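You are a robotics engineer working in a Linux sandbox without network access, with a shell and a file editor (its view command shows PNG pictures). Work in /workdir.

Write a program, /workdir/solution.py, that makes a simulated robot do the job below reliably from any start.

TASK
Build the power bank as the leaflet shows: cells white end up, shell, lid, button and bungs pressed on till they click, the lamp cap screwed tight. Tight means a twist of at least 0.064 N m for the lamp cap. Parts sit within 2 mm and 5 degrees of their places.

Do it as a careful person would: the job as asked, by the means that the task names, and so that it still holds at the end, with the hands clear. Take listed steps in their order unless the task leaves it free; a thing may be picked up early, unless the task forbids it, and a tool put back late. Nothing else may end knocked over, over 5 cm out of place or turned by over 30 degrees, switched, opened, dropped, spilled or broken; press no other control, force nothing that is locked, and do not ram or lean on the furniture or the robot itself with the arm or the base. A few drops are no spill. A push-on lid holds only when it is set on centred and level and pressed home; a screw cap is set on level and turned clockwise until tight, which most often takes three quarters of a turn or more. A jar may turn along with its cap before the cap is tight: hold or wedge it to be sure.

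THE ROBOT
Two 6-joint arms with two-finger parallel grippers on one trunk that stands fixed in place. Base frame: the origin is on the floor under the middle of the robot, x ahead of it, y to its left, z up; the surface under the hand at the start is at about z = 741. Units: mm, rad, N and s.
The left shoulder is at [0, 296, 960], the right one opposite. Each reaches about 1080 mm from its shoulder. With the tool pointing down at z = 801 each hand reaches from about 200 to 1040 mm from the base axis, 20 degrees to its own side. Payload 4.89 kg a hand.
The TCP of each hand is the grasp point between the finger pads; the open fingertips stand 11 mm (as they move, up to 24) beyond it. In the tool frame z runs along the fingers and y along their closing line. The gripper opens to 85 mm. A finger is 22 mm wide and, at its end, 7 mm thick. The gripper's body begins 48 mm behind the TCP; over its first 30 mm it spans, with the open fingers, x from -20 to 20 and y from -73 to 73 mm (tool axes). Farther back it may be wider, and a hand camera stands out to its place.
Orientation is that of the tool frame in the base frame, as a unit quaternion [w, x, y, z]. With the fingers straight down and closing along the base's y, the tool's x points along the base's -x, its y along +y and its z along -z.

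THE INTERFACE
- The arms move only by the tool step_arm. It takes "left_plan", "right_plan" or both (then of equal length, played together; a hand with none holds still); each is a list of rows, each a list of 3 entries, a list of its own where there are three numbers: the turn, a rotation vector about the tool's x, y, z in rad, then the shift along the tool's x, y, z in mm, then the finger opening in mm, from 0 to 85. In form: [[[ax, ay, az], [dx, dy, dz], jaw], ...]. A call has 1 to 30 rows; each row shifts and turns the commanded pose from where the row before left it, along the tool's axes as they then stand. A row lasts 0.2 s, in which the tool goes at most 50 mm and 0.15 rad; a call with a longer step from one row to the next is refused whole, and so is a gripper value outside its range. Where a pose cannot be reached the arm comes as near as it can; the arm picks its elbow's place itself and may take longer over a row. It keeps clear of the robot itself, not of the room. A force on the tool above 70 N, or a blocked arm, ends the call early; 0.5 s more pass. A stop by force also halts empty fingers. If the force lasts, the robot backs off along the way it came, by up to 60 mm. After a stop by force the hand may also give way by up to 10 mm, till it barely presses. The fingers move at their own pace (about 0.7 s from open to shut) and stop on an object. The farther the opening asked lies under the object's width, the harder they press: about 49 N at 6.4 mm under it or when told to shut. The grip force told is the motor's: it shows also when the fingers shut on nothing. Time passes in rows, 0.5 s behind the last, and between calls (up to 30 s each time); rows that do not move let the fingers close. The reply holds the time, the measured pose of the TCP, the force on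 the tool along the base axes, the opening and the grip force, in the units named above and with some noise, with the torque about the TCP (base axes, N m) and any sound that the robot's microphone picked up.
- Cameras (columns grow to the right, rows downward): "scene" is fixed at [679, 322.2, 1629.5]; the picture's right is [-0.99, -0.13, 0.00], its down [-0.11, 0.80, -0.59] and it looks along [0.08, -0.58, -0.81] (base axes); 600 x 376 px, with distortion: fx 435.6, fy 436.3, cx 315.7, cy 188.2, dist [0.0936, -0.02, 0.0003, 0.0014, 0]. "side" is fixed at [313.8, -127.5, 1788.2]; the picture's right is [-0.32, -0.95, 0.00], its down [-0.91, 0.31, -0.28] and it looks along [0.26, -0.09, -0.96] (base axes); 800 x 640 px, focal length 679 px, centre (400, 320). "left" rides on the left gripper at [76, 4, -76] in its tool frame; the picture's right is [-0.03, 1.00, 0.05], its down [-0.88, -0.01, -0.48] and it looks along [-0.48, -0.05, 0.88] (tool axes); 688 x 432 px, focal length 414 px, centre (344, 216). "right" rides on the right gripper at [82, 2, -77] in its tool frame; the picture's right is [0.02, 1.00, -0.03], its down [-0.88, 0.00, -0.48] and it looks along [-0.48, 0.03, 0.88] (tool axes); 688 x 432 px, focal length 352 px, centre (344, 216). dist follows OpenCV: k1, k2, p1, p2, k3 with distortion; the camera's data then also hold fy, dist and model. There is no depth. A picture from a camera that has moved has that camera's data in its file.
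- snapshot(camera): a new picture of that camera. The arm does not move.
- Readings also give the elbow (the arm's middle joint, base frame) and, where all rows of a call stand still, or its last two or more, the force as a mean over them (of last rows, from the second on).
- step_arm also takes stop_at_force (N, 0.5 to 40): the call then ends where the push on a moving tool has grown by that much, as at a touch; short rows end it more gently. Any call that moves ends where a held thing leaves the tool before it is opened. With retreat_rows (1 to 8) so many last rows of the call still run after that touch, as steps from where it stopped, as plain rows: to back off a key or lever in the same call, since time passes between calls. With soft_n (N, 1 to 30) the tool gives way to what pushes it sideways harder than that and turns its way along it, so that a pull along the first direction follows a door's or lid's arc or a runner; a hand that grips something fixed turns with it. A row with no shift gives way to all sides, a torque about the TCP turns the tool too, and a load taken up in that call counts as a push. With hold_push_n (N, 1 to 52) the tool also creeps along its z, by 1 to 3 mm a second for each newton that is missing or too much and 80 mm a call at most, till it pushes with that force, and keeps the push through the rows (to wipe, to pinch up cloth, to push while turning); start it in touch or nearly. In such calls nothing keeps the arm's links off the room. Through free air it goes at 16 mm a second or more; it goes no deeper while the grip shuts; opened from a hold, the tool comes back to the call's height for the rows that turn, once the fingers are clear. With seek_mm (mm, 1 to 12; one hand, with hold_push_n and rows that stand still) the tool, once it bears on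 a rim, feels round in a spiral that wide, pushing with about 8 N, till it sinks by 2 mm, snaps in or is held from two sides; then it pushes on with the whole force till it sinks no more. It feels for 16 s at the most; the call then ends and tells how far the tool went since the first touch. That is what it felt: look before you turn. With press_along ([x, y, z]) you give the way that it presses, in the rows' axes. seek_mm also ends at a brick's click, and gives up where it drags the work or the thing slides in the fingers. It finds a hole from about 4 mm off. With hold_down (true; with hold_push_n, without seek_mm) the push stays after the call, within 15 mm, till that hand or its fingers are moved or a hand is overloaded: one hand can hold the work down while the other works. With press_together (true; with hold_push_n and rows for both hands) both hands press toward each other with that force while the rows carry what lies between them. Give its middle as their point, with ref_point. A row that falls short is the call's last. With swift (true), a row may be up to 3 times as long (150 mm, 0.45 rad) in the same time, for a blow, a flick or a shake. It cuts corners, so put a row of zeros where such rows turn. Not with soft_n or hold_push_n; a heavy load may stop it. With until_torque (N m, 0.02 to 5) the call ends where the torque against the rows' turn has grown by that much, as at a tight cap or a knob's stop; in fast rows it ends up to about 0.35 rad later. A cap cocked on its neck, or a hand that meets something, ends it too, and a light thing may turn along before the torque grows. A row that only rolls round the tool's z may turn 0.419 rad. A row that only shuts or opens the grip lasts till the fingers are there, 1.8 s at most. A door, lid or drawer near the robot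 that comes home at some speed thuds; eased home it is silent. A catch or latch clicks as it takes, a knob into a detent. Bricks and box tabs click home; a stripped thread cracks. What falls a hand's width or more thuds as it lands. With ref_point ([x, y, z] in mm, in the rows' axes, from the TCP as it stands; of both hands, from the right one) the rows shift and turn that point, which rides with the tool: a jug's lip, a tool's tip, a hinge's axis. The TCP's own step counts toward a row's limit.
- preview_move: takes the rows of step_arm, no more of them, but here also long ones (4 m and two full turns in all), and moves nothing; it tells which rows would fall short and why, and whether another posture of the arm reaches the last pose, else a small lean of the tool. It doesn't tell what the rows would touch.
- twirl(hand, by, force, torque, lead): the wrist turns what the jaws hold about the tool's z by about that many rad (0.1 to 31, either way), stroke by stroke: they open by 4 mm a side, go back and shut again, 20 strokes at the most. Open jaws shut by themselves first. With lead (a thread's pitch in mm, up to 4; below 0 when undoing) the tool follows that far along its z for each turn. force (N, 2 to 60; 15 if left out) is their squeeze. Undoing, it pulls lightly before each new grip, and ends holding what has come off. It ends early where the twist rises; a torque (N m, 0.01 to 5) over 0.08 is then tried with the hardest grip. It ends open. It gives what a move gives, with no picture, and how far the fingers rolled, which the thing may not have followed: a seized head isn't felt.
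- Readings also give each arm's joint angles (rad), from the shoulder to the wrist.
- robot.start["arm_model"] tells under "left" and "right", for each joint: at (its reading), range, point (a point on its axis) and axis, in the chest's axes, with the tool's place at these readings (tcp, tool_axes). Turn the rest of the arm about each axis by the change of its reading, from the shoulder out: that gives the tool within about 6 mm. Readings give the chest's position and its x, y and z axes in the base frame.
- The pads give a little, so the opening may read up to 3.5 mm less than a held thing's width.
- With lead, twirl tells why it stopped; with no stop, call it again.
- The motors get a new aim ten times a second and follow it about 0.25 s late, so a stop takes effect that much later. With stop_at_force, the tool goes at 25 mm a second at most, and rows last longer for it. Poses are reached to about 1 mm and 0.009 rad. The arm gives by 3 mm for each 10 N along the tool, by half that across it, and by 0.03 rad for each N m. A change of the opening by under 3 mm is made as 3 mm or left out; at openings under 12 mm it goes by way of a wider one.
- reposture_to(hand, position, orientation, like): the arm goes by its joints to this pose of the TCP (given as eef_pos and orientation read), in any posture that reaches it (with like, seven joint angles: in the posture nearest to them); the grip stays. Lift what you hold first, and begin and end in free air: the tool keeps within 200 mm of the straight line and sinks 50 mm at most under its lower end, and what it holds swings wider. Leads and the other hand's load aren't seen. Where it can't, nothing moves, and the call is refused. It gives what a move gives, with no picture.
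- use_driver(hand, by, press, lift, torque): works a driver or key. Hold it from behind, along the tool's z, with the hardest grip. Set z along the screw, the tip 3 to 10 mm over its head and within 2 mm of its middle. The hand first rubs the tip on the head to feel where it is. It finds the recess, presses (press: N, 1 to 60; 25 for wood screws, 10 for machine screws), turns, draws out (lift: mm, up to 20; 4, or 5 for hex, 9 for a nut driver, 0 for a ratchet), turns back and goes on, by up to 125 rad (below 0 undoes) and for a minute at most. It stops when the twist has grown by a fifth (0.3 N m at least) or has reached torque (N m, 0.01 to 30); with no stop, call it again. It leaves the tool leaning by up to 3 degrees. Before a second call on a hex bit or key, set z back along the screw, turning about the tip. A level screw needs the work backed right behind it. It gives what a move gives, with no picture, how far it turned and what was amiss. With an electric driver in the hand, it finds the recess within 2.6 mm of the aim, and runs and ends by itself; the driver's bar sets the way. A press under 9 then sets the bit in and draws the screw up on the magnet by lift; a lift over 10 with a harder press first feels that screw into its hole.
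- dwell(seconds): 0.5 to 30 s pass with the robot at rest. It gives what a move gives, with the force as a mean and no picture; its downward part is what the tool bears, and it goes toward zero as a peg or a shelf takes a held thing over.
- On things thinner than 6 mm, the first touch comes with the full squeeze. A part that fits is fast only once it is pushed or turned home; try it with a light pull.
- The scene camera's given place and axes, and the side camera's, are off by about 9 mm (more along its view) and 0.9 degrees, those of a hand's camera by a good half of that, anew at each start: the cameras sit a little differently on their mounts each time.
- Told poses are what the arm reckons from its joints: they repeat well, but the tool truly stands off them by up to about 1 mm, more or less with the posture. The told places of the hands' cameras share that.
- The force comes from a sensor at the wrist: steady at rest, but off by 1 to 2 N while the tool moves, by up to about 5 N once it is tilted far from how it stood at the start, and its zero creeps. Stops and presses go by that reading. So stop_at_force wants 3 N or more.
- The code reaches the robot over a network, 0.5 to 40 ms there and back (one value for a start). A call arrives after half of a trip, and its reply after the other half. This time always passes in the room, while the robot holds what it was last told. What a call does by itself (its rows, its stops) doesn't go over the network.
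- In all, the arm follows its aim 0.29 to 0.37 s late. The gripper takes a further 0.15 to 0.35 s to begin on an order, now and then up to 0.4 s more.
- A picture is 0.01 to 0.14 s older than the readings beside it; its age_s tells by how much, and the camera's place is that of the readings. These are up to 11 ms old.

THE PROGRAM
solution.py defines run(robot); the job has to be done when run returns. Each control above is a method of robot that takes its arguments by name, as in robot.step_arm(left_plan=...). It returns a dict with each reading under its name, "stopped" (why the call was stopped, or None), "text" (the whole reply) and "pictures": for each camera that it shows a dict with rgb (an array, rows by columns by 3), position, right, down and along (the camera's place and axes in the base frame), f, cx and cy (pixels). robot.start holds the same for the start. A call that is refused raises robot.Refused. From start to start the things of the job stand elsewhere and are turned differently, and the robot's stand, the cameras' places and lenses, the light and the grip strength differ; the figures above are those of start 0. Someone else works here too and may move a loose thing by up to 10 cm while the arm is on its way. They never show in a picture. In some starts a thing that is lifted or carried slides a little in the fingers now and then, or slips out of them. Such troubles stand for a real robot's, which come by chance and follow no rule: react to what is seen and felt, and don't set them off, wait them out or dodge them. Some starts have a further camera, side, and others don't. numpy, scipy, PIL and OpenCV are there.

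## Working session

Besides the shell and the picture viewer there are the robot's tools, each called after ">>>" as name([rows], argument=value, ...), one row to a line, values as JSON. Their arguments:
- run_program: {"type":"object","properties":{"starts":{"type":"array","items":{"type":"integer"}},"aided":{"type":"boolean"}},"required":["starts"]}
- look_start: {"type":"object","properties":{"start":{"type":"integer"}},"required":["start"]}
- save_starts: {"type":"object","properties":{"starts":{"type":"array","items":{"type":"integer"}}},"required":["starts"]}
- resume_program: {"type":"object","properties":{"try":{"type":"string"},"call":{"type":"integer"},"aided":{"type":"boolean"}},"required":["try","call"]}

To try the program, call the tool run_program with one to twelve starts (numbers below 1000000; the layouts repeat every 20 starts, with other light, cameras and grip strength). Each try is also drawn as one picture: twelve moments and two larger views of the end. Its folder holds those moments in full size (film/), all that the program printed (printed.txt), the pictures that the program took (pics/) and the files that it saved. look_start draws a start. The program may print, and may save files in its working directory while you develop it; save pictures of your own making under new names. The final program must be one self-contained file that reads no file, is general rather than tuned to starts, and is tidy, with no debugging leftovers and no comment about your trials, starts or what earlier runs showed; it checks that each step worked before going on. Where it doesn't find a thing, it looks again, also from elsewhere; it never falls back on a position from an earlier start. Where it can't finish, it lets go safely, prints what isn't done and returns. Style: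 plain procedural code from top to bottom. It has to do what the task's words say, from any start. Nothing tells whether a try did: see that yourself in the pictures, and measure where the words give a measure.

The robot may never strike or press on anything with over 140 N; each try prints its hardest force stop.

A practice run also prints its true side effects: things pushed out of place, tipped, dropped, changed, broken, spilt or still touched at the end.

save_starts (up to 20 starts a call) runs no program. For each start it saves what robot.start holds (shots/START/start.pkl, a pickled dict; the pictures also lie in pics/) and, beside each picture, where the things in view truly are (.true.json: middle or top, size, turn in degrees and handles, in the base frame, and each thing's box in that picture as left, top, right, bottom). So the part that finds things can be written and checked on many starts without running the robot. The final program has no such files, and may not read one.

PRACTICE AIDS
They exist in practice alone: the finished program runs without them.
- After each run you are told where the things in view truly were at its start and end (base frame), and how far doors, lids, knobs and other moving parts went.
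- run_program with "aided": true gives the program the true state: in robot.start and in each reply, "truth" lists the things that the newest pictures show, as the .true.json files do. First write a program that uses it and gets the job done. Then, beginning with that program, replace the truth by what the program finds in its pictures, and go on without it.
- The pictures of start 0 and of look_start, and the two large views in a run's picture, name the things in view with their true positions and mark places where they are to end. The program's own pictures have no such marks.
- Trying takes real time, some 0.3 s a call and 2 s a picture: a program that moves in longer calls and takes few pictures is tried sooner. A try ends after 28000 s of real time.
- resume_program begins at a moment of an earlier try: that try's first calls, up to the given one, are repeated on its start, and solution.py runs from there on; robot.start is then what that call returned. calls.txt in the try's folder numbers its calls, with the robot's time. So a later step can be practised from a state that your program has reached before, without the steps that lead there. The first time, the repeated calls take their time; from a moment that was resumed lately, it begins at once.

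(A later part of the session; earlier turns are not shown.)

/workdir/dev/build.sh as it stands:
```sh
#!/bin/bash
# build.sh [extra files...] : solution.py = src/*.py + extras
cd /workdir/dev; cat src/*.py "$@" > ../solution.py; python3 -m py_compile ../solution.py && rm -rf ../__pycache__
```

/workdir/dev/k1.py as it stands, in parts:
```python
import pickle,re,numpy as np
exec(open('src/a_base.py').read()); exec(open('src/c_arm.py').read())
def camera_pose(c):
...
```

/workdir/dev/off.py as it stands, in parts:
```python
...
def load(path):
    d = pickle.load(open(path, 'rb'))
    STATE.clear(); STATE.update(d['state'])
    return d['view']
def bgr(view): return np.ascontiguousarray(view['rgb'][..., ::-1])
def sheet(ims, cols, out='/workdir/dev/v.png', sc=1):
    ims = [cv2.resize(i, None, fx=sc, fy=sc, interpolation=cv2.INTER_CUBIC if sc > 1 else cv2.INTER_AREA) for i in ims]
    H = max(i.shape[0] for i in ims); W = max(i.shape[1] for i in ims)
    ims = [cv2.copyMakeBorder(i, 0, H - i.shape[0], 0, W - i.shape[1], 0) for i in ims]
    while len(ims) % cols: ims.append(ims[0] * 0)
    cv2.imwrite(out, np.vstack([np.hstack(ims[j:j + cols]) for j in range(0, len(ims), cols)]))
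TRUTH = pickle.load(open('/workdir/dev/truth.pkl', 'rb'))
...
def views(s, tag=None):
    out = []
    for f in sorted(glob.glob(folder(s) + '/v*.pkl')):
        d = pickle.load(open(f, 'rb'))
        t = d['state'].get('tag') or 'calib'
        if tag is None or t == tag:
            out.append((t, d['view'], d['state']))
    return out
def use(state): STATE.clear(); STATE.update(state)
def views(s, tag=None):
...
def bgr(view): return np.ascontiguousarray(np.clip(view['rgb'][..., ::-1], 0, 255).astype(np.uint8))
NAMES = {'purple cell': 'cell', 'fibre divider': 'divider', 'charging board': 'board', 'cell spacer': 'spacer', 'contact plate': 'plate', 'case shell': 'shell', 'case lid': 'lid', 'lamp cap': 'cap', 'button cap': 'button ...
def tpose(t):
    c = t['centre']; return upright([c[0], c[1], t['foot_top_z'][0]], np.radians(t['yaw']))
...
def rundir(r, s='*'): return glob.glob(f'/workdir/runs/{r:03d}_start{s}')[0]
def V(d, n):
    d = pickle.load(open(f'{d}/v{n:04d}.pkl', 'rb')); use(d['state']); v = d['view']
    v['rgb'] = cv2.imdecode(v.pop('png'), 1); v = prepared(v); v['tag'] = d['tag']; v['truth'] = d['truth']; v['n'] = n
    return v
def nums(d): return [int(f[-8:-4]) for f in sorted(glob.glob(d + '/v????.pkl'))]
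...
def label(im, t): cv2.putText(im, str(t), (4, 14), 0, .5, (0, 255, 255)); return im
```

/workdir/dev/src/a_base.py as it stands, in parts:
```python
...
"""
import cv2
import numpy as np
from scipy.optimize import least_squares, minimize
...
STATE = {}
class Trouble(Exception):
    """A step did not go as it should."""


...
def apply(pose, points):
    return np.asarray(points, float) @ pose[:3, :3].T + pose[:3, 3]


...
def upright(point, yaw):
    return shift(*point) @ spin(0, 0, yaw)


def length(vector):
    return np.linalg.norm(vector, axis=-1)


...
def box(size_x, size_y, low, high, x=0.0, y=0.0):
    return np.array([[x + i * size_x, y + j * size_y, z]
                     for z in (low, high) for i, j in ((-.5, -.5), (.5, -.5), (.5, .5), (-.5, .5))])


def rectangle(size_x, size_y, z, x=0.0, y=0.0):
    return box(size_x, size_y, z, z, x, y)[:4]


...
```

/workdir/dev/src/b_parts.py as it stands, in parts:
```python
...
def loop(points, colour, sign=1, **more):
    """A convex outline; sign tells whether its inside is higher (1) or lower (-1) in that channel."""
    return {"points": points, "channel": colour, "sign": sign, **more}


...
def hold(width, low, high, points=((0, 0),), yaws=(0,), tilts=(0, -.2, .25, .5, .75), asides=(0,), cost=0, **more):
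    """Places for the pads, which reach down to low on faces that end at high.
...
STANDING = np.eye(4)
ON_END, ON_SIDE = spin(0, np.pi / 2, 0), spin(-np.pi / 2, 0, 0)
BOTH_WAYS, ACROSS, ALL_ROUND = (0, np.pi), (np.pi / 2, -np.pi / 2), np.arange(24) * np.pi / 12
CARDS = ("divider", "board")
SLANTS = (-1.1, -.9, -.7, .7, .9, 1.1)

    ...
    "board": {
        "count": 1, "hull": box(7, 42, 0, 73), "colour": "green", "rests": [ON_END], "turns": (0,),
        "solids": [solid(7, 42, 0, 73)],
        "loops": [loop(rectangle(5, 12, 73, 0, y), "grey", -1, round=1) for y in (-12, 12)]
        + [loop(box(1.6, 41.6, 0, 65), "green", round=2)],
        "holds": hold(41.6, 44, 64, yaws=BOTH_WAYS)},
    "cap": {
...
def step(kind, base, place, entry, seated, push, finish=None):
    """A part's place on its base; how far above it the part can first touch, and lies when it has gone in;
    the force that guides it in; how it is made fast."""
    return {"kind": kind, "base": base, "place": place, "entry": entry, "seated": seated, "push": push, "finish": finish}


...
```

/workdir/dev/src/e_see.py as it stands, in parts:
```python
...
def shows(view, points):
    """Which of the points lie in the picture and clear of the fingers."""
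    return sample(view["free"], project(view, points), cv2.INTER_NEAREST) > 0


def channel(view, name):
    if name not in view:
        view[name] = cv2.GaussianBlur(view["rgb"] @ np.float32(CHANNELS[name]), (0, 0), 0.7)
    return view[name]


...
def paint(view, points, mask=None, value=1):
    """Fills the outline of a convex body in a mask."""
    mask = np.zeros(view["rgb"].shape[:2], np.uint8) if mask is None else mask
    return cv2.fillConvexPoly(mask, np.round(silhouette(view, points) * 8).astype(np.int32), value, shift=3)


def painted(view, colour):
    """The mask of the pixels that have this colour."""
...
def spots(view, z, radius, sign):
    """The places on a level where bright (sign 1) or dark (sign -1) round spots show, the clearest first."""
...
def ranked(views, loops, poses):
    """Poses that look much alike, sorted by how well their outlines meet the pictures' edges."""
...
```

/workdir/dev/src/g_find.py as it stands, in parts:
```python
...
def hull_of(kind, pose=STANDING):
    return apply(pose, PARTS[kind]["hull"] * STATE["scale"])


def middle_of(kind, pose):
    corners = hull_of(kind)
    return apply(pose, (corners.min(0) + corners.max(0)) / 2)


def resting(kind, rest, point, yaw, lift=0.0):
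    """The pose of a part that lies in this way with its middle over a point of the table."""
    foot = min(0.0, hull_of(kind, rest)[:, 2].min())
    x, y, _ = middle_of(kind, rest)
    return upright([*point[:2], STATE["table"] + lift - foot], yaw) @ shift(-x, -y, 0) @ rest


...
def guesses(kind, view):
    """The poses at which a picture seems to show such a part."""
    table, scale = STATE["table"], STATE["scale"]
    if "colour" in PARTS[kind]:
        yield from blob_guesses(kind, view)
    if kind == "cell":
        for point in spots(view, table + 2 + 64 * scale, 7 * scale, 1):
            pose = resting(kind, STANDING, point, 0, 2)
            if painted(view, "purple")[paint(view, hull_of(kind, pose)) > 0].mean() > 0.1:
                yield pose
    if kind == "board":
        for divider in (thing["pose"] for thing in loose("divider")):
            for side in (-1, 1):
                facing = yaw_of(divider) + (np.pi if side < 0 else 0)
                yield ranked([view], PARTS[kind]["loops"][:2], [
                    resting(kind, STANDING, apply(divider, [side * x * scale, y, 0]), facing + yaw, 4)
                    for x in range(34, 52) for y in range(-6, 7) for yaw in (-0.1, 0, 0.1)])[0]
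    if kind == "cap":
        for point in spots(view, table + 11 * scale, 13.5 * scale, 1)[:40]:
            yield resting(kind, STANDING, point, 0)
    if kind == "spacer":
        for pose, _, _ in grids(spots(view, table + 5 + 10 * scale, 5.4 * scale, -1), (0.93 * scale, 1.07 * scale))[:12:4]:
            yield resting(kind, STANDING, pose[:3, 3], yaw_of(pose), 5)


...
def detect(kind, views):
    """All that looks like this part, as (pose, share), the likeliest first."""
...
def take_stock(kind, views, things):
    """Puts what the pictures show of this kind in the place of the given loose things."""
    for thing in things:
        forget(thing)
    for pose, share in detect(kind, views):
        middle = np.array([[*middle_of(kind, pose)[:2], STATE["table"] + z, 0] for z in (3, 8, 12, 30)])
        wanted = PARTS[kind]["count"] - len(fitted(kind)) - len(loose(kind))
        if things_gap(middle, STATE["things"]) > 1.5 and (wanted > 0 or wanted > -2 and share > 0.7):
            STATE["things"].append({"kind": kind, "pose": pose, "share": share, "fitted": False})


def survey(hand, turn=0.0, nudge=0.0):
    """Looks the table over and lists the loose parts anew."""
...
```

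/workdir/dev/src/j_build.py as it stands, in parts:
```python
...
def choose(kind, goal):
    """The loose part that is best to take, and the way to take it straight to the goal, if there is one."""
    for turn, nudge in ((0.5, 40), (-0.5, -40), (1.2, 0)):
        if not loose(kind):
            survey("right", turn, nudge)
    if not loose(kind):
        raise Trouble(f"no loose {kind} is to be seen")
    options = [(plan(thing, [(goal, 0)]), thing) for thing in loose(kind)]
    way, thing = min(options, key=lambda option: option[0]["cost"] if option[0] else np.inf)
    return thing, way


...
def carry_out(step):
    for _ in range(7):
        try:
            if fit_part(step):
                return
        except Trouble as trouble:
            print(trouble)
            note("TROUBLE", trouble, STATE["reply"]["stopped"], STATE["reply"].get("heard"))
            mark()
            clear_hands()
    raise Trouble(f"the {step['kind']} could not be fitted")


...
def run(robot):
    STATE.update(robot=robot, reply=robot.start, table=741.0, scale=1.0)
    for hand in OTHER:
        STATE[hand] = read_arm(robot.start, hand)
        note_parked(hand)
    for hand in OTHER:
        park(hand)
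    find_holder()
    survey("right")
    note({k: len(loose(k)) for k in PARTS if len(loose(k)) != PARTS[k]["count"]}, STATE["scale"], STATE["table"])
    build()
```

View /workdir/dev/v.png

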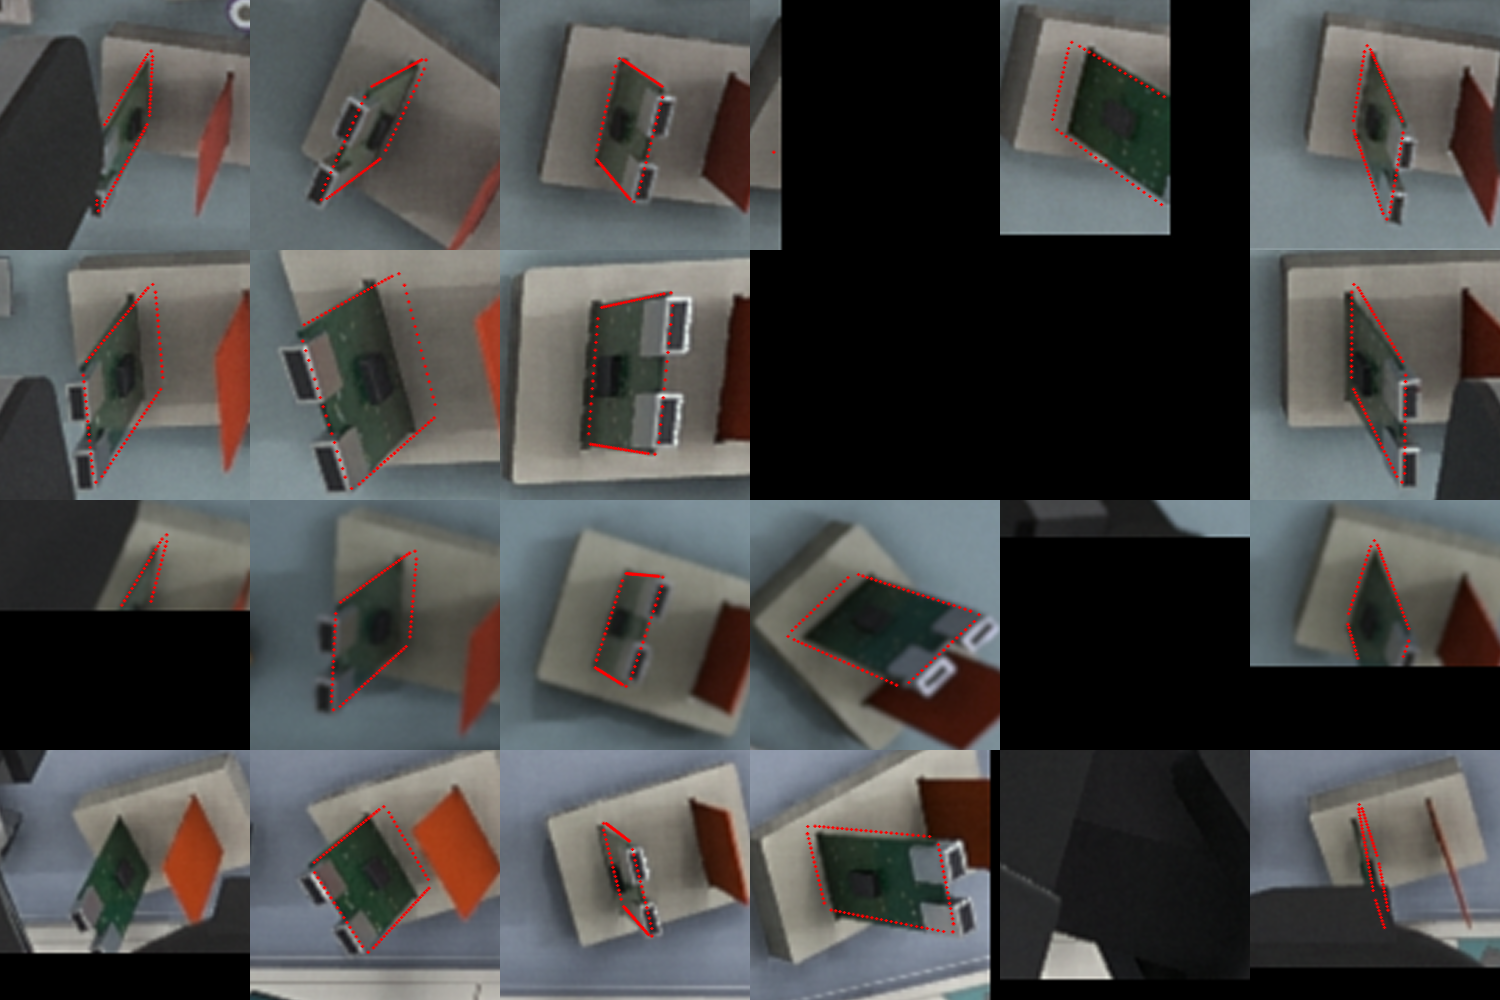

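```bash
cd /workdir/dev; python3 - <<'E'
import re
p='src/b_parts.py'; s=open(p).read()
s=s.replace('''"colour": "green", "rests": [ON_END], "turns": (0,),''','''"colour": "green", "rests": [ON_END], "turns": BOTH_WAYS,''')
s=s.replace('''        "loops": [loop(rectangle(5, 12, 73, 0, y), "grey", -1, round=1) for y in (-12, 12)]
        + [loop(box(1.6, 41.6, 0, 65), "green", round=2)],
        "holds": hold(41.6, 44, 64, yaws=BOTH_WAYS)},''','''        "loops": PORTS, "held": PORTS + [loop(box(1.6, 41.6, 0, 65), "green", round=2)],
        "holds": hold(41.6, 44, 64)},''')
s=s.replace('''SLANTS = (''','''PORTS = [loop(rectangle(5, 12, 73, 0, y), "grey", -1, round=1) for y in (-12, 12)]
SLANTS = (''')
open(p,'w').write(s)
p='src/g_find.py'; s=open(p).read()
a=s.index('''        for divider in (thing["pose"]'''); b=s.index('''    if kind == "cap":''')
s=s[:a]+'''        for one, other in combinations(spots(view, table + 4 + 73 * scale, 3.5 * scale, -1), 2):
            if 17 < length(one - other) / scale < 31:
                pose = resting(kind, STANDING, (one + other) / 2, np.arctan2(*(one - other)[:2] * [-1, 1]), 4)
                if painted(view, "green")[paint(view, hull_of(kind, pose)) > 0].mean() > 0.1:
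                    yield ranked([view], PORTS, [pose @ upright([0, y, 0], yaw) for y in range(-5, 6)
                                                 for yaw in (-0.1, 0, 0.1)])[0]
'''+s[b:]
open(p,'w').write(s)
p='src/a_base.py'; s=open(p).read()
s=s.replace('import cv2\n','from itertools import combinations\n\nimport cv2\n')
open(p,'w').write(s)
E
cat mk_things.py; cat > b1.py <<'E'
exec(open('/workdir/dev/off.py').read())
T=pickle.load(open('things.pkl','rb'))
for s in list(range(20,40))+[42,44,54,57]:
    if s<40:
        vs=[v for _,v,_ in views(s,'survey')]; use(T[s])
    else:
        d=rundir(24,s); vs=[V(d,n) for n in (18,20,22,24,26,28)]; use(pickle.load(open(d+'/s0028.pkl','rb')))
    t=[t for t in TRUTH[s%20] if NAMES.get(t['name'])=='board'][0]
    t0=time.time(); f=detect('board',vs); t1=time.time()-t0
    per=[int(any(length((middle_of('board',p)-t['centre'])[:2])<12 for p,_ in detect('board',[v]))) for v in vs]
    print(s,per,round(t1,1),[((middle_of('board',p)-t['centre']).round(0).tolist(),round(float(sh),2)) for p,sh in f])
E
python3 b1.py
```

```text
# offline: STATE with things for each of the 20 layouts -> things.pkl
exec(open('off.py').read())
out={}
for s in range(20,40):
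    V=views(s,'survey'); use(V[-1][2]); STATE['scale']=V[0][2]['scale']
    set_bench(STATE['right']['holder'])
    vs=[v for t,v,st in V if v['hand']=='right' or s not in (20,38,39)]
    find_leaflet(vs)
    for k in PARTS:
        if k!='holder': take_stock(k,vs,[])
    print(s, ' '.join(f"{k[:3]}{len(loose(k))}" for k in PARTS if len(loose(k))!=PARTS[k]['count'] and k!='holder'), 'holder',STATE['bench'][:2,3].round(), 'yaw %.2f'%yaw_of(STATE['bench']), 'hyaw %.2f'%yaw_of(invert(STATE['bench'])@STATE['right']['holder']))
    out[s]=dict(STATE)
pickle.dump(out,open('things.pkl','wb'))
20 [0, 0, 0, 0, 0, 0] 0.6 []
21 [0, 0, 0, 0] 0.4 []
22 [0, 0, 0, 0, 1, 0] 1.1 [([-2.0, 1.0, 1.0], 0.81)]
23 [1, 1, 1, 1, 1, 0] 1.4 [([-2.0, -5.0, 0.0], 0.98)]
24 [0, 0, 0, 0, 0, 0] 0.7 []
25 [1, 0, 0, 1, 0, 0] 1.5 [([-4.0, -8.0, 1.0], 0.97), ([-23.0, 5.0, 0.0], 0.55), ([119.0, 6.0, 1.0], 0.45)]
26 [0, 0, 0, 0] 0.5 []
27 [0, 0, 0, 0] 0.4 []
28 [0, 0, 0, 1, 0, 0] 1.0 [([-1.0, 0.0, -0.0], 0.63)]
29 [0, 0, 0, 0, 1, 0] 0.7 [([-0.0, 2.0, -1.0], 0.91)]
30 [0, 0, 0, 0, 1, 0] 0.8 [([-0.0, 1.0, 0.0], 1.0)]
31 [1, 0, 0, 1, 0, 0] 1.7 [([-2.0, -1.0, 1.0], 0.92), ([-23.0, 14.0, 1.0], 0.47)]
32 [0, 0, 0, 0, 1, 0] 0.8 [([-0.0, 2.0, 0.0], 1.0)]
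33 [0, 0, 0, 0, 1, 1] 0.8 [([-2.0, 3.0, -1.0], 0.93)]
34 [0, 0, 0, 0, 1, 0] 0.8 [([2.0, 0.0, 1.0], 0.98), ([22.0, -10.0, 1.0], 0.62)]
35 [0, 0, 1, 0, 1, 0] 1.3 [([0.0, 2.0, 1.0], 0.9)]
36 [0, 0, 1, 0, 1, 0] 1.1 [([-0.0, -0.0, -0.0], 0.97)]
37 [0, 0, 0, 0, 1, 0] 0.8 [([1.0, 2.0, 0.0], 0.92)]
38 [0, 0, 0, 0, 0, 0] 0.7 []
39 [0, 0, 0, 0, 0, 1] 0.9 [([-1.0, 1.0, 0.0], 0.79)]
42 [0, 0, 0, 0, 0, 0] 1.2 []
44 [0, 1, 0, 0, 0, 0] 0.7 [([-1.0, 2.0, -0.0], 0.93)]
54 [0, 1, 0, 0, 0, 0] 1.0 [([-0.0, -1.0, 1.0], 0.75)]
57 [0, 1, 0, 1, 0, 0] 0.8 [([-0.0, 1.0, 0.0], 0.8)]
```

```bash
cd /workdir/dev; cat > b2.py <<'E'
exec(open('/workdir/dev/off.py').read())
T=pickle.load(open('things.pkl','rb'))
for s in [20,21,24,26,27,38,42,44]:
    if s<40:
        vs=[v for _,v,_ in views(s,'survey')]; use(T[s])
    else:
        d=rundir(24,s); vs=[V(d,n) for n in (18,20,22,24,26,28)]; use(pickle.load(open(d+'/s0028.pkl','rb')))
    t=[t for t in TRUTH[s%20] if NAMES.get(t['name'])=='board'][0]; sc=STATE['scale']
    out=[]
    for v in vs:
        p=tpose(t)
        if not shows(v,hull_of('board',p)).all(): continue
        ports=apply(p,np.array([[0,12,73],[0,-12,73]])*sc)
        r=[]
        for rad in (2.5,3.5):
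            sp=spots(v,ports[0,2],rad*sc,-1); dd=length(sp[:,None]-ports); r.append([int(i) if dd[i,k]<7 else -1 for k,i in enumerate(dd.argmin(0))])
        m=paint(v,hull_of('board',p))>0
        out.append((r,round(float(painted(v,'green')[m].mean()),2),round(float(np.percentile(channel(v,'green')[m],85)),1)))
    print(s,out)
E
python3 b2.py
```

```text
20 [([[36, 25], [75, 45]], 0.0, 7.4)]
21 [([[26, 39], [53, 66]], 0.01, 9.2)]
24 [([[14, 41], [22, 53]], 0.02, 9.4), ([[63, 45], [102, 61]], 0.02, 10.4), ([[16, 12], [25, 31]], 0.06, 15.4)]
26 [([[19, 48], [43, 68]], 0.03, 11.0), ([[45, 34], [95, 66]], 0.0, 8.7)]
27 [([[21, 33], [25, 54]], 0.0, 7.9), ([[37, 35], [54, 72]], 0.0, 5.8)]
38 [([[9, 17], [15, 30]], 0.0, 5.9), ([[28, 38], [51, 102]], 0.0, 6.2)]
42 [([[15, 28], [31, 48]], 0.01, 8.5), ([[34, 46], [77, 106]], 0.05, 10.3), ([[22, 30], [34, 57]], 0.06, 12.1)]
44 [([[6, 13], [11, 29]], 0.2, 18.9), ([[53, 45], [-1, 111]], 0.03, 13.2), ([[21, 31], [29, 45]], 0.03, 10.6)]
```

```bash
cd /workdir/dev; python3 - <<'E'
p='src/g_find.py'; s=open(p).read()
a=s.index('''        for one, other in combinations'''); b=s.index('''    if kind == "cap":''')
s=s[:a]+'''        for one, other in combinations(spots(view, table + 4 + 73 * scale, 2.5 * scale, -1), 2):
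            if 17 < length(one - other) / scale < 31:
                pose = resting(kind, STANDING, (one + other) / 2, np.arctan2(*(one - other)[:2] * [-1, 1]), 4)
                if (painted(view, "green")[paint(view, hull_of(kind, pose)) > 0].mean() > 0.1
                        or any(length(stand - pose[:3, 3]) < 55 * scale for stand in STATE["stands"])):
                    yield ranked([view], PORTS, [pose @ upright([0, y, 0], yaw) for y in range(-5, 6)
                                                 for yaw in (-0.1, 0, 0.1)])[0]
'''+s[b:]
s=s.replace('''"share": share, "fitted": False})
''','''"share": share, "fitted": False})
            if kind in CARDS:
                STATE["stands"].append(pose[:3, 3])
''')
open(p,'w').write(s)
p='src/j_build.py'; s=open(p).read()
s=s.replace('table=741.0, scale=1.0)','table=741.0, scale=1.0, stands=[])')
open(p,'w').write(s)
E
sed -i "s/    t0=time.time(); f=/    STATE['stands']=[x['pose'][:3,3] for x in loose('divider')]; t0=time.time(); f=/" b1.py; python3 b1.py
```

```text
20 [0, 0, 0, 1, 0, 0] 0.8 [([1.0, -2.0, -0.0], 0.54), ([-48.0, 31.0, -0.0], 0.43)]
21 [0, 0, 0, 1] 0.8 [([-1.0, -0.0, -1.0], 1.0)]
22 [1, 0, 0, 1, 1, 0] 1.6 [([-2.0, -0.0, 1.0], 0.81), ([155.0, -108.0, 1.0], 0.44)]
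23 [1, 1, 0, 1, 1, 0] 1.5 [([-2.0, -4.0, 0.0], 0.97)]
24 [1, 0, 0, 1, 1, 0] 0.9 [([-1.0, -0.0, 0.0], 1.0)]
25 [1, 0, 0, 1, 1, 1] 1.6 [([-4.0, -8.0, 1.0], 0.97), ([-24.0, 3.0, 0.0], 0.57), ([166.0, -105.0, 1.0], 0.44), ([119.0, 5.0, 1.0], 0.42)]
26 [1, 0, 0, 1] 0.7 [([-1.0, -0.0, -0.0], 1.0)]
27 [1, 0, 0, 1] 0.7 [([-0.0, -1.0, -0.0], 1.0)]
28 [0, 0, 0, 1, 1, 0] 1.6 [([-1.0, 0.0, -0.0], 0.65)]
29 [0, 0, 0, 1, 1, 0] 0.9 [([0.0, 1.0, -1.0], 0.91), ([-23.0, -7.0, -0.0], 0.51)]
30 [1, 0, 0, 1, 1, 0] 1.0 [([-0.0, 0.0, 0.0], 1.0)]
31 [1, 0, 0, 1, 1, 0] 1.6 [([-2.0, -1.0, 1.0], 0.92), ([-23.0, 14.0, 1.0], 0.49)]
32 [1, 0, 0, 1, 1, 0] 0.9 [([-0.0, 2.0, 0.0], 1.0), ([-21.0, -8.0, 0.0], 0.6)]
33 [0, 0, 0, 1, 1, 1] 1.4 [([-1.0, 2.0, -1.0], 0.89)]
34 [0, 0, 0, 1, 1, 0] 0.9 [([1.0, -1.0, 1.0], 0.98)]
35 [0, 0, 1, 1, 1, 0] 1.5 [([1.0, -1.0, 1.0], 0.96), ([118.0, -64.0, 1.0], 0.46), ([-16.0, -7.0, 1.0], 0.4)]
36 [1, 0, 1, 1, 1, 0] 1.4 [([0.0, 0.0, -0.0], 0.95), ([-23.0, -6.0, -0.0], 0.6)]
37 [0, 0, 0, 1, 1, 0] 0.8 [([1.0, 1.0, 0.0], 0.92)]
38 [1, 0, 0, 1, 0, 0] 1.2 [([2.0, 0.0, 1.0], 1.0)]
39 [0, 0, 0, 0, 0, 1] 1.3 [([-1.0, 1.0, 0.0], 0.75)]
42 [0, 1, 1, 0, 0, 1] 1.6 [([-2.0, 1.0, 1.0], 0.74)]
44 [1, 1, 1, 0, 0, 1] 1.2 [([-1.0, 2.0, -0.0], 0.94), ([-31.0, 21.0, -0.0], 0.53)]
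54 [0, 1, 1, 0, 0, 0] 1.1 [([-1.0, -2.0, 1.0], 0.79)]
57 [0, 1, 1, 1, 0, 0] 0.8 [([-0.0, 1.0, 0.0], 0.79)]
```

```bash
cd /workdir/dev; python3 - <<'E'
p='src/a_base.py'; s=open(p).read()
s=s.replace('''    """A step did not go as it should."""
''','''    """A step did not go as it should, and may be tried again."""


class Stuck(Exception):
    """The job cannot be finished."""
''')
open(p,'w').write(s)
p='src/j_build.py'; s=open(p).read()
s=s.replace('raise Trouble(f"no loose {kind} is to be seen")','raise Stuck(f"no loose {kind} is to be seen")')
s=s.replace('''raise Trouble(f"the {step['kind']} could not be fitted")''','''raise Stuck(f"the {step['kind']} could not be fitted")''')
s=s.replace('''    except Trouble as trouble:
        print("not done:", trouble)''','''    except (Stuck, Trouble) as trouble:
        print("not done:", trouble)''')
open(p,'w').write(s)
E
./build.sh hook.py
```

```text
(no output)
```

>>> run_program(starts=[42,44,54,57])

```text
start 42: the program crashed; ended at 340 s after 207 calls; force stops 0; side effects: bank cell is still touched; picture: runs/025_start42/film.png
truly, at the start (base frame, mm): purple cell middle [574.0, 100.0, 772.0], turned 142.0 degrees; purple cell middle [678.0, 183.0, 776.0], turned 118.0 degrees; purple cell middle [648.0, 135.0, 776.0], turned -17.0 degrees; purple cell middle [687.0, 146.0, 776.0], turned -154.0 degrees; purple cell middle [658.0, 97.0, 776.0], turned -135.0 degrees; purple cell middle [697.0, 108.0, 776.0], turned 89.0 degrees; purple cell middle [619.0, -92.0, 772.0], turned 101.0 degrees; purple cell middle [675.0, -190.0, 772.0], turned -136.0 degrees; fibre divider middle [787.0, 94.0, 774.0], turned -88.0 degrees; charging board middle [788.0, 51.0, 779.0], turned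 -88.0 degrees; cell spacer middle [576.0, -326.0, 748.0], turned -63.0 degrees; contact plate middle [868.0, -96.0, 754.0], turned -93.0 degrees; case shell middle [949.0, -378.0, 767.0], turned -8.0 degrees; case lid middle [530.0, -3.0, 748.0], turned -12.0 degrees; lamp cap middle [579.0, -109.0, 747.0], turned -122.0 degrees; button cap middle [679.0, -471.0, 745.0], turned 65.0 degrees
truly, at the end (base frame, mm): purple cell middle [745.0, -46.0, 783.0], turned 122.0 degrees; purple cell middle [748.0, -70.0, 783.0], turned 38.0 degrees; purple cell middle [727.0, -98.0, 783.0], turned 8.0 degrees; purple cell middle [687.0, 146.0, 776.0], turned -154.0 degrees; purple cell middle [752.0, -94.0, 896.0], turned 155.0 degrees; purple cell middle [697.0, 108.0, 776.0], turned 89.0 degrees; purple cell middle [719.0, -50.0, 783.0], turned 110.0 degrees; purple cell middle [723.0, -74.0, 783.0], turned -67.0 degrees; fibre divider middle [787.0, 94.0, 774.0], turned -88.0 degrees; charging board middle [788.0, 51.0, 779.0], turned -88.0 degrees; cell spacer middle [576.0, -326.0, 748.0], turned -63.0 degrees; contact plate middle [868.0, -96.0, 754.0], turned -93.0 degrees; case shell middle [949.0, -378.0, 767.0], turned -8.0 degrees; case lid middle [530.0, -3.0, 748.0], turned -12.0 degrees; lamp cap middle [579.0, -109.0, 747.0], turned -122.0 degrees; button cap middle [679.0, -471.0, 745.0], turned 65.0 degrees
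the cell does not go in
Traceback (most recent call last):
  File "solution.py", line 1334, in carry_out
    if fit_part(step):
       ~~~~~~~~^^^^^^
  File "solution.py", line 1310, in fit_part
    insert(hand, step, offset @ way["goal"])
    ~~~~~~^^^^^^^^^^^^^^^^^^^^^^^^^^^^^^^^^^
  File "solution.py", line 1259, in insert
    raise Trouble(f"the {step['kind']} does not go in")
<run_path>.Trouble: the cell does not go in

During handling of the above exception, another exception occurred:

Traceback (most recent call last):
  File "solution.py", line 1424, in run
    return _run(spy)
  File "solution.py", line 1365, in run
    build()
    ~~~~~^^
  File "solution.py", line 1348, in build
    carry_out(step)
    ~~~~~~~~~^^^^^^
  File "solution.py", line 1340, in carry_out
    clear_hands()
    ~~~~~~~~~~~^^
  File "solution.py", line 1326, in clear_hands
    raise RuntimeError("holding")
RuntimeError: holding

start 44: the program ran to its end; ended at 1007 s after 567 calls; force stops 0; side effects: bank button on the floor; picture: runs/025_start44/film.png
truly, at the start (base frame, mm): purple cell middle [702.0, 195.0, 765.0], turned 48.0 degrees; purple cell middle [816.0, 46.0, 765.0], turned 61.0 degrees; purple cell middle [553.0, 37.0, 769.0], turned 29.0 degrees; purple cell middle [748.0, 103.0, 765.0], turned -115.0 degrees; purple cell middle [543.0, -3.0, 769.0], turned 179.0 degrees; purple cell middle [584.0, -14.0, 769.0], turned -139.0 degrees; purple cell middle [585.0, -203.0, 765.0], turned 175.0 degrees; purple cell middle [748.0, -178.0, 765.0], turned -99.0 degrees; fibre divider middle [710.0, 27.0, 768.0], turned -90.0 degrees; charging board middle [710.0, -18.0, 773.0], turned -90.0 degrees; cell spacer middle [539.0, -275.0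, 740.0], turned -4.0 degrees; contact plate middle [820.0, -119.0, 747.0], turned 80.0 degrees; case shell middle [800.0, -463.0, 773.0], turned -97.0 degrees; case lid middle [860.0, 145.0, 740.0], turned 17.0 degrees; lamp cap middle [632.0, -356.0, 740.0], turned -64.0 degrees; button cap middle [578.0, -551.0, 737.0], turned -121.0 degrees
truly, at the end (base frame, mm): purple cell middle [671.0, -172.0, 777.0], turned 90.0 degrees; purple cell middle [697.0, -199.0, 777.0], turned -17.0 degrees; purple cell middle [699.0, -122.0, 777.0], turned -3.0 degrees; purple cell middle [672.0, -146.0, 777.0], turned -73.0 degrees; purple cell middle [673.0, -121.0, 777.0], turned 162.0 degrees; purple cell middle [699.0, -148.0, 777.0], turned 144.0 degrees; purple cell middle [697.0, -173.0, 777.0], turned 114.0 degrees; purple cell middle [670.0, -198.0, 777.0], turned -41.0 degrees; fibre divider middle [683.0, -217.0, 776.0], turned -92.0 degrees; charging board middle [681.0, -237.0, 781.0], turned -92.0 degrees; cell spacer middle [684.0, -160.0, 810.0], turned 88.0 degrees; contact plate middle [685.0, -160.0, 818.0], turned 88.0 degrees; case shell middle [684.0, -178.0, 785.0], turned 88.0 degrees; case lid middle [684.0, -178.0, 829.0], turned -92.0 degrees; lamp cap middle [632.0, -356.0, 740.0], turned -64.0 degrees; button cap middle [45.0, -472.0, -3.0], turned -147.0 degrees
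the shell slipped out of the fingers
the button slipped out of the fingers
the left camera saw the button too seldom
the left camera saw the button too seldom
the left camera saw the button too seldom
the left camera saw the button too seldom
the left camera saw the button too seldom
the left camera saw the button too seldom
not done: the button could not be fitted

start 54: the program ran to its end; ended at 676 s after 442 calls; force stops 0; side effects: none; picture: runs/025_start54/film.png
truly, at the start (base frame, mm): purple cell middle [506.0, -43.0, 781.0], turned -19.0 degrees; purple cell middle [696.0, 41.0, 785.0], turned 97.0 degrees; purple cell middle [649.0, 8.0, 785.0], turned -153.0 degrees; purple cell middle [690.0, 2.0, 785.0], turned 63.0 degrees; purple cell middle [643.0, -31.0, 785.0], turned 108.0 degrees; purple cell middle [684.0, -37.0, 785.0], turned 41.0 degrees; purple cell middle [638.0, -70.0, 785.0], turned -119.0 degrees; purple cell middle [576.0, -282.0, 781.0], turned 89.0 degrees; fibre divider middle [815.0, -174.0, 784.0], turned -121.0 degrees; charging board middle [793.0, -211.0, 789.0], turned -121.0 degrees; cell spacer middle [832.0, -1.0, 757.0], turned -94.0 degrees; contact plate middle [788.0, -328.0, 764.0], turned -81.0 degrees; case shell middle [779.0, -570.0, 776.0], turned -12.0 degrees; case lid middle [642.0, -537.0, 758.0], turned -96.0 degrees; lamp cap middle [526.0, -420.0, 757.0], turned -85.0 degrees; button cap middle [561.0, -446.0, 754.0], turned 93.0 degrees
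truly, at the end (base frame, mm): purple cell middle [689.0, -226.0, 793.0], turned -61.0 degrees; purple cell middle [659.0, -245.0, 793.0], turned 130.0 degrees; purple cell middle [679.0, -275.0, 793.0], turned 120.0 degrees; purple cell middle [684.0, -251.0, 793.0], turned -23.0 degrees; purple cell middle [649.0, -293.0, 793.0], turned 141.0 degrees; purple cell middle [654.0, -269.0, 793.0], turned 90.0 degrees; purple cell middle [674.0, -298.0, 793.0], turned 169.0 degrees; purple cell middle [664.0, -220.0, 793.0], turned 92.0 degrees; fibre divider middle [658.0, -314.0, 792.0], turned -101.0 degrees; charging board middle [654.0, -332.0, 797.0], turned -102.0 degrees; cell spacer middle [669.0, -260.0, 825.0], turned -102.0 degrees; contact plate middle [669.0, -260.0, 832.0], turned 79.0 degrees; case shell middle [779.0, -570.0, 776.0], turned -12.0 degrees; case lid middle [642.0, -537.0, 758.0], turned -96.0 degrees; lamp cap middle [526.0, -420.0, 757.0], turned -85.0 degrees; button cap middle [561.0, -446.0, 754.0], turned 93.0 degrees
the plate slipped out of the fingers
no hand gets at the shell
no hand gets at the shell
no hand gets at the shell
no hand gets at the shell
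no hand gets at the shell
no hand gets at the shell
no hand gets at the shell
not done: the shell could not be fitted

start 57: the program ran to its end; ended at 608 s after 379 calls; force stops 0; side effects: none; picture: runs/025_start57/film.png
truly, at the start (base frame, mm): purple cell middle [513.0, 94.0, 769.0], turned -7.0 degrees; purple cell middle [736.0, -2.0, 769.0], turned 97.0 degrees; purple cell middle [569.0, 60.0, 769.0], turned 109.0 degrees; purple cell middle [665.0, -16.0, 773.0], turned -121.0 degrees; purple cell middle [615.0, -36.0, 773.0], turned 65.0 degrees; purple cell middle [651.0, -51.0, 773.0], turned 82.0 degrees; purple cell middle [457.0, -216.0, 769.0], turned -94.0 degrees; purple cell middle [489.0, -258.0, 769.0], turned 70.0 degrees; fibre divider middle [775.0, -146.0, 771.0], turned -82.0 degrees; charging board middle [780.0, -186.0, 776.0], turned -82.0 degrees; cell spacer middle [744.0, -298.0, 757.0], turned 89.0 degrees; contact plate middle [842.0, -24.0, 743.0], turned -12.0 degrees; case shell middle [830.0, -594.0, 764.0], turned -55.0 degrees; case lid middle [694.0, -494.0, 747.0], turned -83.0 degrees; lamp cap middle [498.0, -344.0, 746.0], turned -63.0 degrees; button cap middle [558.0, -347.0, 743.0], turned -117.0 degrees
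truly, at the end (base frame, mm): purple cell middle [647.0, -277.0, 780.0], turned -84.0 degrees; purple cell middle [622.0, -273.0, 780.0], turned 147.0 degrees; purple cell middle [634.0, -205.0, 780.0], turned 85.0 degrees; purple cell middle [654.0, -232.0, 780.0], turned 154.0 degrees; purple cell middle [650.0, -255.0, 780.0], turned -19.0 degrees; purple cell middle [626.0, -251.0, 780.0], turned 132.0 degrees; purple cell middle [630.0, -227.0, 780.0], turned -43.0 degrees; purple cell middle [658.0, -208.0, 780.0], turned 61.0 degrees; fibre divider middle [631.0, -293.0, 779.0], turned -100.0 degrees; charging board middle [628.0, -310.0, 784.0], turned 80.0 degrees; cell spacer middle [640.0, -241.0, 810.0], turned 81.0 degrees; contact plate middle [639.0, -241.0, 817.0], turned 80.0 degrees; case shell middle [830.0, -594.0, 764.0], turned -55.0 degrees; case lid middle [694.0, -494.0, 747.0], turned -83.0 degrees; lamp cap middle [498.0, -344.0, 746.0], turned -63.0 degrees; button cap middle [558.0, -347.0, 743.0], turned -117.0 degrees
no hand gets at the shell
no hand gets at the shell
no hand gets at the shell
no hand gets at the shell
no hand gets at the shell
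no hand gets at the shell
no hand gets at the shell
not done: the shell could not be fitted
```

```bash
cd /workdir/runs; tail -24 025_start42/notes.txt | cut -c1-150; echo; grep -n "in hand" 025_start44/notes.txt | head -8| cut -c1-150; sed -n '/divider right/,$p' 025_start44/notes.txt | cut -c1-170 | head -90
```

```text
131 grip -0.08 [0.1, -0.3, 0.5]
135 in hand 0.52 [ 0.33  0.21 -0.  ] free 0.55 [-0.07  0.13  0.81] 0.6
142 down 0 0 -0.33 None
142 in -0.33
148 SEEN cell 1.0 [ 0.3 -0.2  0.   0.   0.   0. ]
152 cell right 0 5.5 cost 1.88 share 0.86 [0.7 0.5 1.5 0.  0.  0. ] z 4.57
156 grip -0.08 [0.2, 0.6, 0.2]
160 in hand 0.38 [ 0.96  0.37 -0.16] free 0.44 [5.55 0.5  1.  ] 8.7
163 down 0 0 12.79 None
165 in hand 0.34 [-0.05  0.26  0.09] free 0.36 [ 2.72  0.38 -0.83] 4.6
172 down 0 0 12.69 None
174 in hand 0.35 [ 0.11  0.17 -0.02] free 0.25 [ 4.69  0.76 -2.76] 5.0
176 down 1.2 0 12.79 None
178 in hand 0.29 [-1.08  0.04  0.12] free 0.27 [ 3.97  0.83 -3.91] 3.5
182 down -1.2 0 12.51 None
184 in hand 0.32 [-1.13  0.17  0.15] free 0.3 [ 4.68  0.29 -0.09] 7.1
190 down 0 1.2 12.71 None
192 in hand 0.33 [-1.03  0.11  0.15] free 0.39 [  9.59   2.11 -11.04] 2.9
195 down 0 -1.2 12.6 None
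197 in hand 0.32 [-1.57  0.03  0.13] free 0.26 [3.34 0.19 0.86] 5.6
200 down 2.4 0 12.71 None
202 in hand 0.32 [ 1.03  0.2  -0.43] free 0.24 [ 2.11  0.34 -1.25] 4.0
205 down -2.4 0 12.91 None
206 TROUBLE the cell does not go in None None

4:47 in hand 0.98 [ 0.19  0.27 -0.  ] free 0.94 [ 0.35  0.29 -0.19] 0.3
10:74 in hand 0.86 [ 0.51  0.39 -0.01] free 0.86 [ 0.64  0.42 -0.27] 0.6
16:101 in hand 0.61 [-0.04  0.16 -0.01] free 0.62 [-0.02  0.17 -0.  ] 0.4
22:135 in hand 0.86 [ 0.21  0.52 -0.05] free 0.9 [ 0.22  0.59 -0.15] 0.4
28:156 in hand 0.59 [ 0.1   0.63 -0.01] free 0.47 [ 0.13  0.75 -0.08] 0.4
34:183 in hand 0.9 [ 0.33  0.14 -0.03] free 0.85 [ 0.53  0.13 -0.42] 0.2
40:208 in hand 0.57 [ 0.04 -0.15 -0.01] free 0.55 [ 0.02 -0.21  0.04] 0.5
46:235 in hand 0.99 [ 0.1   0.65 -0.04] free 0.99 [ 0.38  0.7  -0.6 ] 0.2
251 divider right 0 0 cost 1.01 share 0.73 [ 2.4  0.8 -0.2 -0.  -2.5  0.6] z 3.45
255 grip -0.06 [0.1, 0.3, 1.2]
259 in hand 1.0 [-0.12  0.12  0.  ] free 1.0 [-0.57  0.13  0.82] 0.5
268 down 0 0 -0.88 None
268 in -0.88
274 SEEN divider 0.82 [ 0.5 -0.8 -0.7  0.  -0.2 -0.2]
278 board right 0 0 cost 0.81 share 1.0 [-9.4  0.1  0.2  0.   7.4 -0.1] z 4.04
286 grip 0.35 [0.2, 0.0, 1.4]
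290 in hand 0.81 [-8.4   0.23 -0.11] free 0.88 [-8.9   0.23  0.66] -4.3
295 down 0 0 -1.16 None
295 in -1.16
301 SEEN board 0.5 [-0.1 -0.1 -0.5 -0.  -2.7 -0.4]
305 spacer right 0 0 cost 0.79 share 0.77 [ 0.   0.  -0.7  0.   0.  -0.1] z -0.51
316 grip -0.22 [0.0, 0.1, 0.5]
320 in hand 0.44 [0.87 0.19 0.  ] free 0.42 [ 1.15  0.32 -0.9 ] 0.6
322 down 0 0 -1.01 None
322 in -1.01
328 SEEN spacer 0.62 [-0.4 -0.4 -0.   0.   0.  -0. ]
332 plate right 0 0 cost 1.31 share 0.98 [-0.2  0.2  0.7  0.   0.  -0. ] z 9.88
336 grip 0.18 [-0.1, 0.4, 0.9]
340 in hand 0.83 [-0.26  0.27  0.03] free 0.83 [-0.31  0.26  0.4 ] 0.1
346 down 0 0 -0.47 None
346 in -0.47
352 SEEN plate 0.97 [ 0.7 -0.3 -1.   0.   0.  -0.1]
356 shell right -0.2 0 cost 2.64 share 0.66 [-0.2  0.4  0.1  0.   0.   0.1] z -0.69
361 grip -0.26 [-1.0, -0.2, 1.1]
363 TROUBLE the shell slipped out of the fingers stopped in row 5 (right hand): the held thing left the tool; the commanded pose is now the measured one None
382 shell right -0.2 0 cost 2.64 share 0.66 [-0.5 -0.7 -0.3  0.   0.   0. ] z -0.44
387 grip -0.26 [0.0, 1.0, 1.9]
392 in hand 0.71 [-1.23  0.08  0.04] free 0.67 [ 0.4  -0.75  0.95] 1.0
398 down 0 0 10.09 None
400 in hand 0.55 [ 1.45 -2.21 -0.58] free 0.7 [ 1.27 -1.2   4.97] 1.1
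404 down 0 0 0.73 None
405 press 15 [1.0, 3.1, 15.2] None
406 press 25 [-0.4, 2.7, 23.8] None
407 press 35 [-2.4, 5.2, 34.7] snap
407 in -2.28
414 SEEN shell 0.75 [-0.3  0.4 -1.2  0.   0.   0. ]
418 lid right 0.5 0 cost 5.38 share 0.78 [-0.1  0.  -0.9  0.   0.  -0.1] z -0.96
423 grip -0.26 [0.0, 1.1, 0.3]
427 in hand 1.0 [ 0.39  0.09 -0.19] free 1.0 [0.14 0.07 0.44] -0.2
429 down 0 0 0.61 None
430 press 15 [-1.9, 1.5, 15.4] None
431 press 25 [-4.6, 0.3, 25.0] snap
431 in -0.65
438 SEEN lid 0.97 [ 0.   1.  -0.4 -0.  -0.   0.2]
440 free [   0.1   -75.   -220.      0.14 -100.   -220.      0.15  -50.   -200.  ]
444 button right 0.75 0 cost 7.19 share 0.97 [-0.9 -0.4  0.2  0.   0.   0. ] z 0.5
455 grip -0.34 [-2.4, 3.0, 2.5]
458 TROUBLE the button slipped out of the fingers stopped in row 16 (right hand): the held thing left the tool; the commanded pose is now the measured one thud, thud
472 free [   0.1   -75.   -220.      0.14 -100.   -220.      0.15  -50.   -200.  ]
485 TROUBLE the left camera saw the button too seldom None None
488 free [   0.1   -75.   -220.      0.14 -100.   -220.      0.15  -50.   -200.  ]
501 TROUBLE the left camera saw the button too seldom None None
504 free [   0.1   -75.   -220.      0.14 -100.   -220.      0.15  -50.   -200.  ]
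517 TROUBLE the left camera saw the button too seldom None None
520 free [   0.1   -75.   -220.      0.14 -100.   -220.      0.15  -50.   -200.  ]
534 TROUBLE the left camera saw the button too seldom None None
537 free [   0.1   -75.   -220.      0.14 -100.   -220.      0.15  -50.   -200.  ]
550 TROUBLE the left camera saw the button too seldom None None
553 free [   0.1   -75.   -220.      0.14 -100.   -220.      0.15  -50.   -200.  ]
566 TROUBLE the left camera saw the button too seldom None None
```

```bash
cd /workdir/runs; sed -n '/^15[3-9] /p;/^16[0-4] /p' 025_start42/log.txt | cut -c1-220; echo; sed -n '/^36[0-4] /p;/^45[4-9] /p' 025_start44/log.txt | cut -c1-330; grep -n -B3 -A6 TROUBLE 025_start54/notes.txt | head -14 | cut -c1-200; cd ../dev; cat > b3.py <<'E'
exec(open('/workdir/dev/off.py').read())
ims=[]
d=rundir(25,42); print([n for n in nums(d) if 125<n<170])
for n in (132,135,157,160,165,202):
    v=V(d,n); ims.append(label(bgr(v)[130:,200:490].copy(),n))
sheet(ims,6,sc=0.95)
E
python3 b3.py
```

```text
153 step_ r  274.5 [661.7, 100.0, 871.7] F [0.4, 0.0, 0.4] M [0.0, 0.05, 0.0] o 26.4 0.0 
154 step_ r  275.4 [662.2, 100.4, 843.5] F [0.2, 0.3, 0.2] M [-0.07, 0.01, 0.01] o 26.4 0.1 
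155 step_ r {'stop_at_force': 6} 277.7 [662.2, 100.8, 812.9] F [0.3, 0.1, -0.2] M [-0.02, 0.03, -0.01] o 26.4 0.0 
156 step_ r  279.0 [662.2, 100.9, 812.9] F [0.2, 0.6, 0.2] M [-0.06, 0.03, -0.01] o 17.5 50.2 
158 step_ r  280.8 [662.0, 100.5, 838.3] F [0.0, 0.0, -0.8] M [-0.02, -0.01, -0.01] o 17.5 50.0 
159 step_ r  284.9 [756.2, -96.3, 863.7] F [0.0, 0.1, 0.6] M [-0.02, 0.0, -0.02] o 17.5 50.4 
161 step_ r  286.5 [756.3, -96.2, 834.1] F [-0.1, -0.1, -0.2] M [0.0, -0.02, 0.0] o 17.5 49.7 
162 step_ r  287.4 [756.2, -96.2, 834.8] F [-0.1, -0.1, -0.2] M [-0.01, 0.0, 0.01] o 17.5 49.5 
163 step_ r {'stop_at_force': 10} 289.6 [756.5, -96.1, 832.9] F [-0.3, 0.2, 1.2] M [-0.05, 0.0, -0.02] o 17.5 49.4 stopped in row 8 (right hand): the force on the tool changed by as much as was asked; the commanded pose 
164 step_ r  290.9 [756.1, -96.7, 844.2] F [-0.1, 0.6, -1.1] M [-0.11, -0.03, -0.02] o 17.5 49.1 

360 step_ r {'stop_at_force': 6} 598.5 [800.0, -461.2, 814.8] F [-1.0, -0.3, 1.0] M [0.05, -0.17, 0.02] o 68.4 0.2 
361 step_ r  599.9 [799.9, -461.1, 815.0] F [-1.0, -0.2, 1.1] M [0.0, -0.16, 0.01] o 56.0 54.8 
363 step_ r  601.9 [799.7, -461.2, 839.8] F [-0.5, 1.5, 0.8] M [-0.2, -0.1, -0.02] o 36.5 0.0 stopped in row 5 (right hand): the held thing left the tool; the commanded pose is now the measured one
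364 step_ r  603.7 [800.2, -451.5, 884.1] F [-0.3, -0.4, 0.0] M [0.04, -0.09, -0.04] o 36.5 0.1 
454 step_ r {'stop_at_force': 6} 785.0 [576.1, -541.9, 761.2] F [-2.0, 2.7, 2.7] M [-0.02, -0.24, 0.13] o 27.3 0.1 
455 step_ r  786.3 [576.1, -542.0, 761.1] F [-2.4, 3.0, 2.5] M [-0.07, -0.28, 0.17] o 14.8 54.9 
457 step_ r  788.1 [576.4, -542.1, 786.0] F [-2.7, 2.3, 1.1] M [-0.13, -0.33, 0.19] o 14.8 54.7 
458 step_ r  792.0 [485.4, -142.6, 898.4] F [-2.0, 1.7, 2.0] M [-0.07, -0.47, 0.21] o 0.0 42.1 heard: thud, thud | stopped in row 16 (right hand): the held thing left the tool; the commanded pose is now the measured one
459 step_ r  796.3 [582.0, 114.1, 1078.5] F [-0.3, 0.3, 1.5] M [-0.05, -0.15, -0.01] o 85.3 0.0 
73-366 SEEN spacer 0.85 [ 0.  -0.5 -0.8  0.   0.  -0.2]
74-370 plate right 0 0 cost 1.38 share 0.96 [-0.5 -0.1  1.1  0.   0.   0. ] z 10.05
75-381 grip 0.17 [0.2, 0.4, -0.8]
76:383 TROUBLE the plate slipped out of the fingers stopped in row 5 (right hand): the held thing left the tool; the commanded pose is now the measured one None
77-401 plate right 0 0 cost 1.4 share 0.98 [-0.3 -0.5  2.   0.   0.   0.2] z 9.53
78-412 grip -0.23 [0.4, 0.4, 0.0]
79-416 in hand 0.76 [ 0.27 -0.5   0.  ] free 0.84 [-0.14 -0.61  0.86] -0.2
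80-420 down 0 0 -0.96 None
81-420 in -0.96
82-426 SEEN plate 0.78 [-1.  -0.1 -1.   0.   0.   0.5]
83-428 free [   0.1   -75.   -220.      0.14 -100.   -220.      0.18  -50.   -220.  ]
84:428 TROUBLE no hand gets at the shell None None
85-430 free [   0.1   -75.   -220.      0.14 -100.   -220.      0.18  -50.   -220.  ]
86:430 TROUBLE no hand gets at the shell None None
[126, 132, 135, 146, 148, 150, 152, 157, 160, 165]
```

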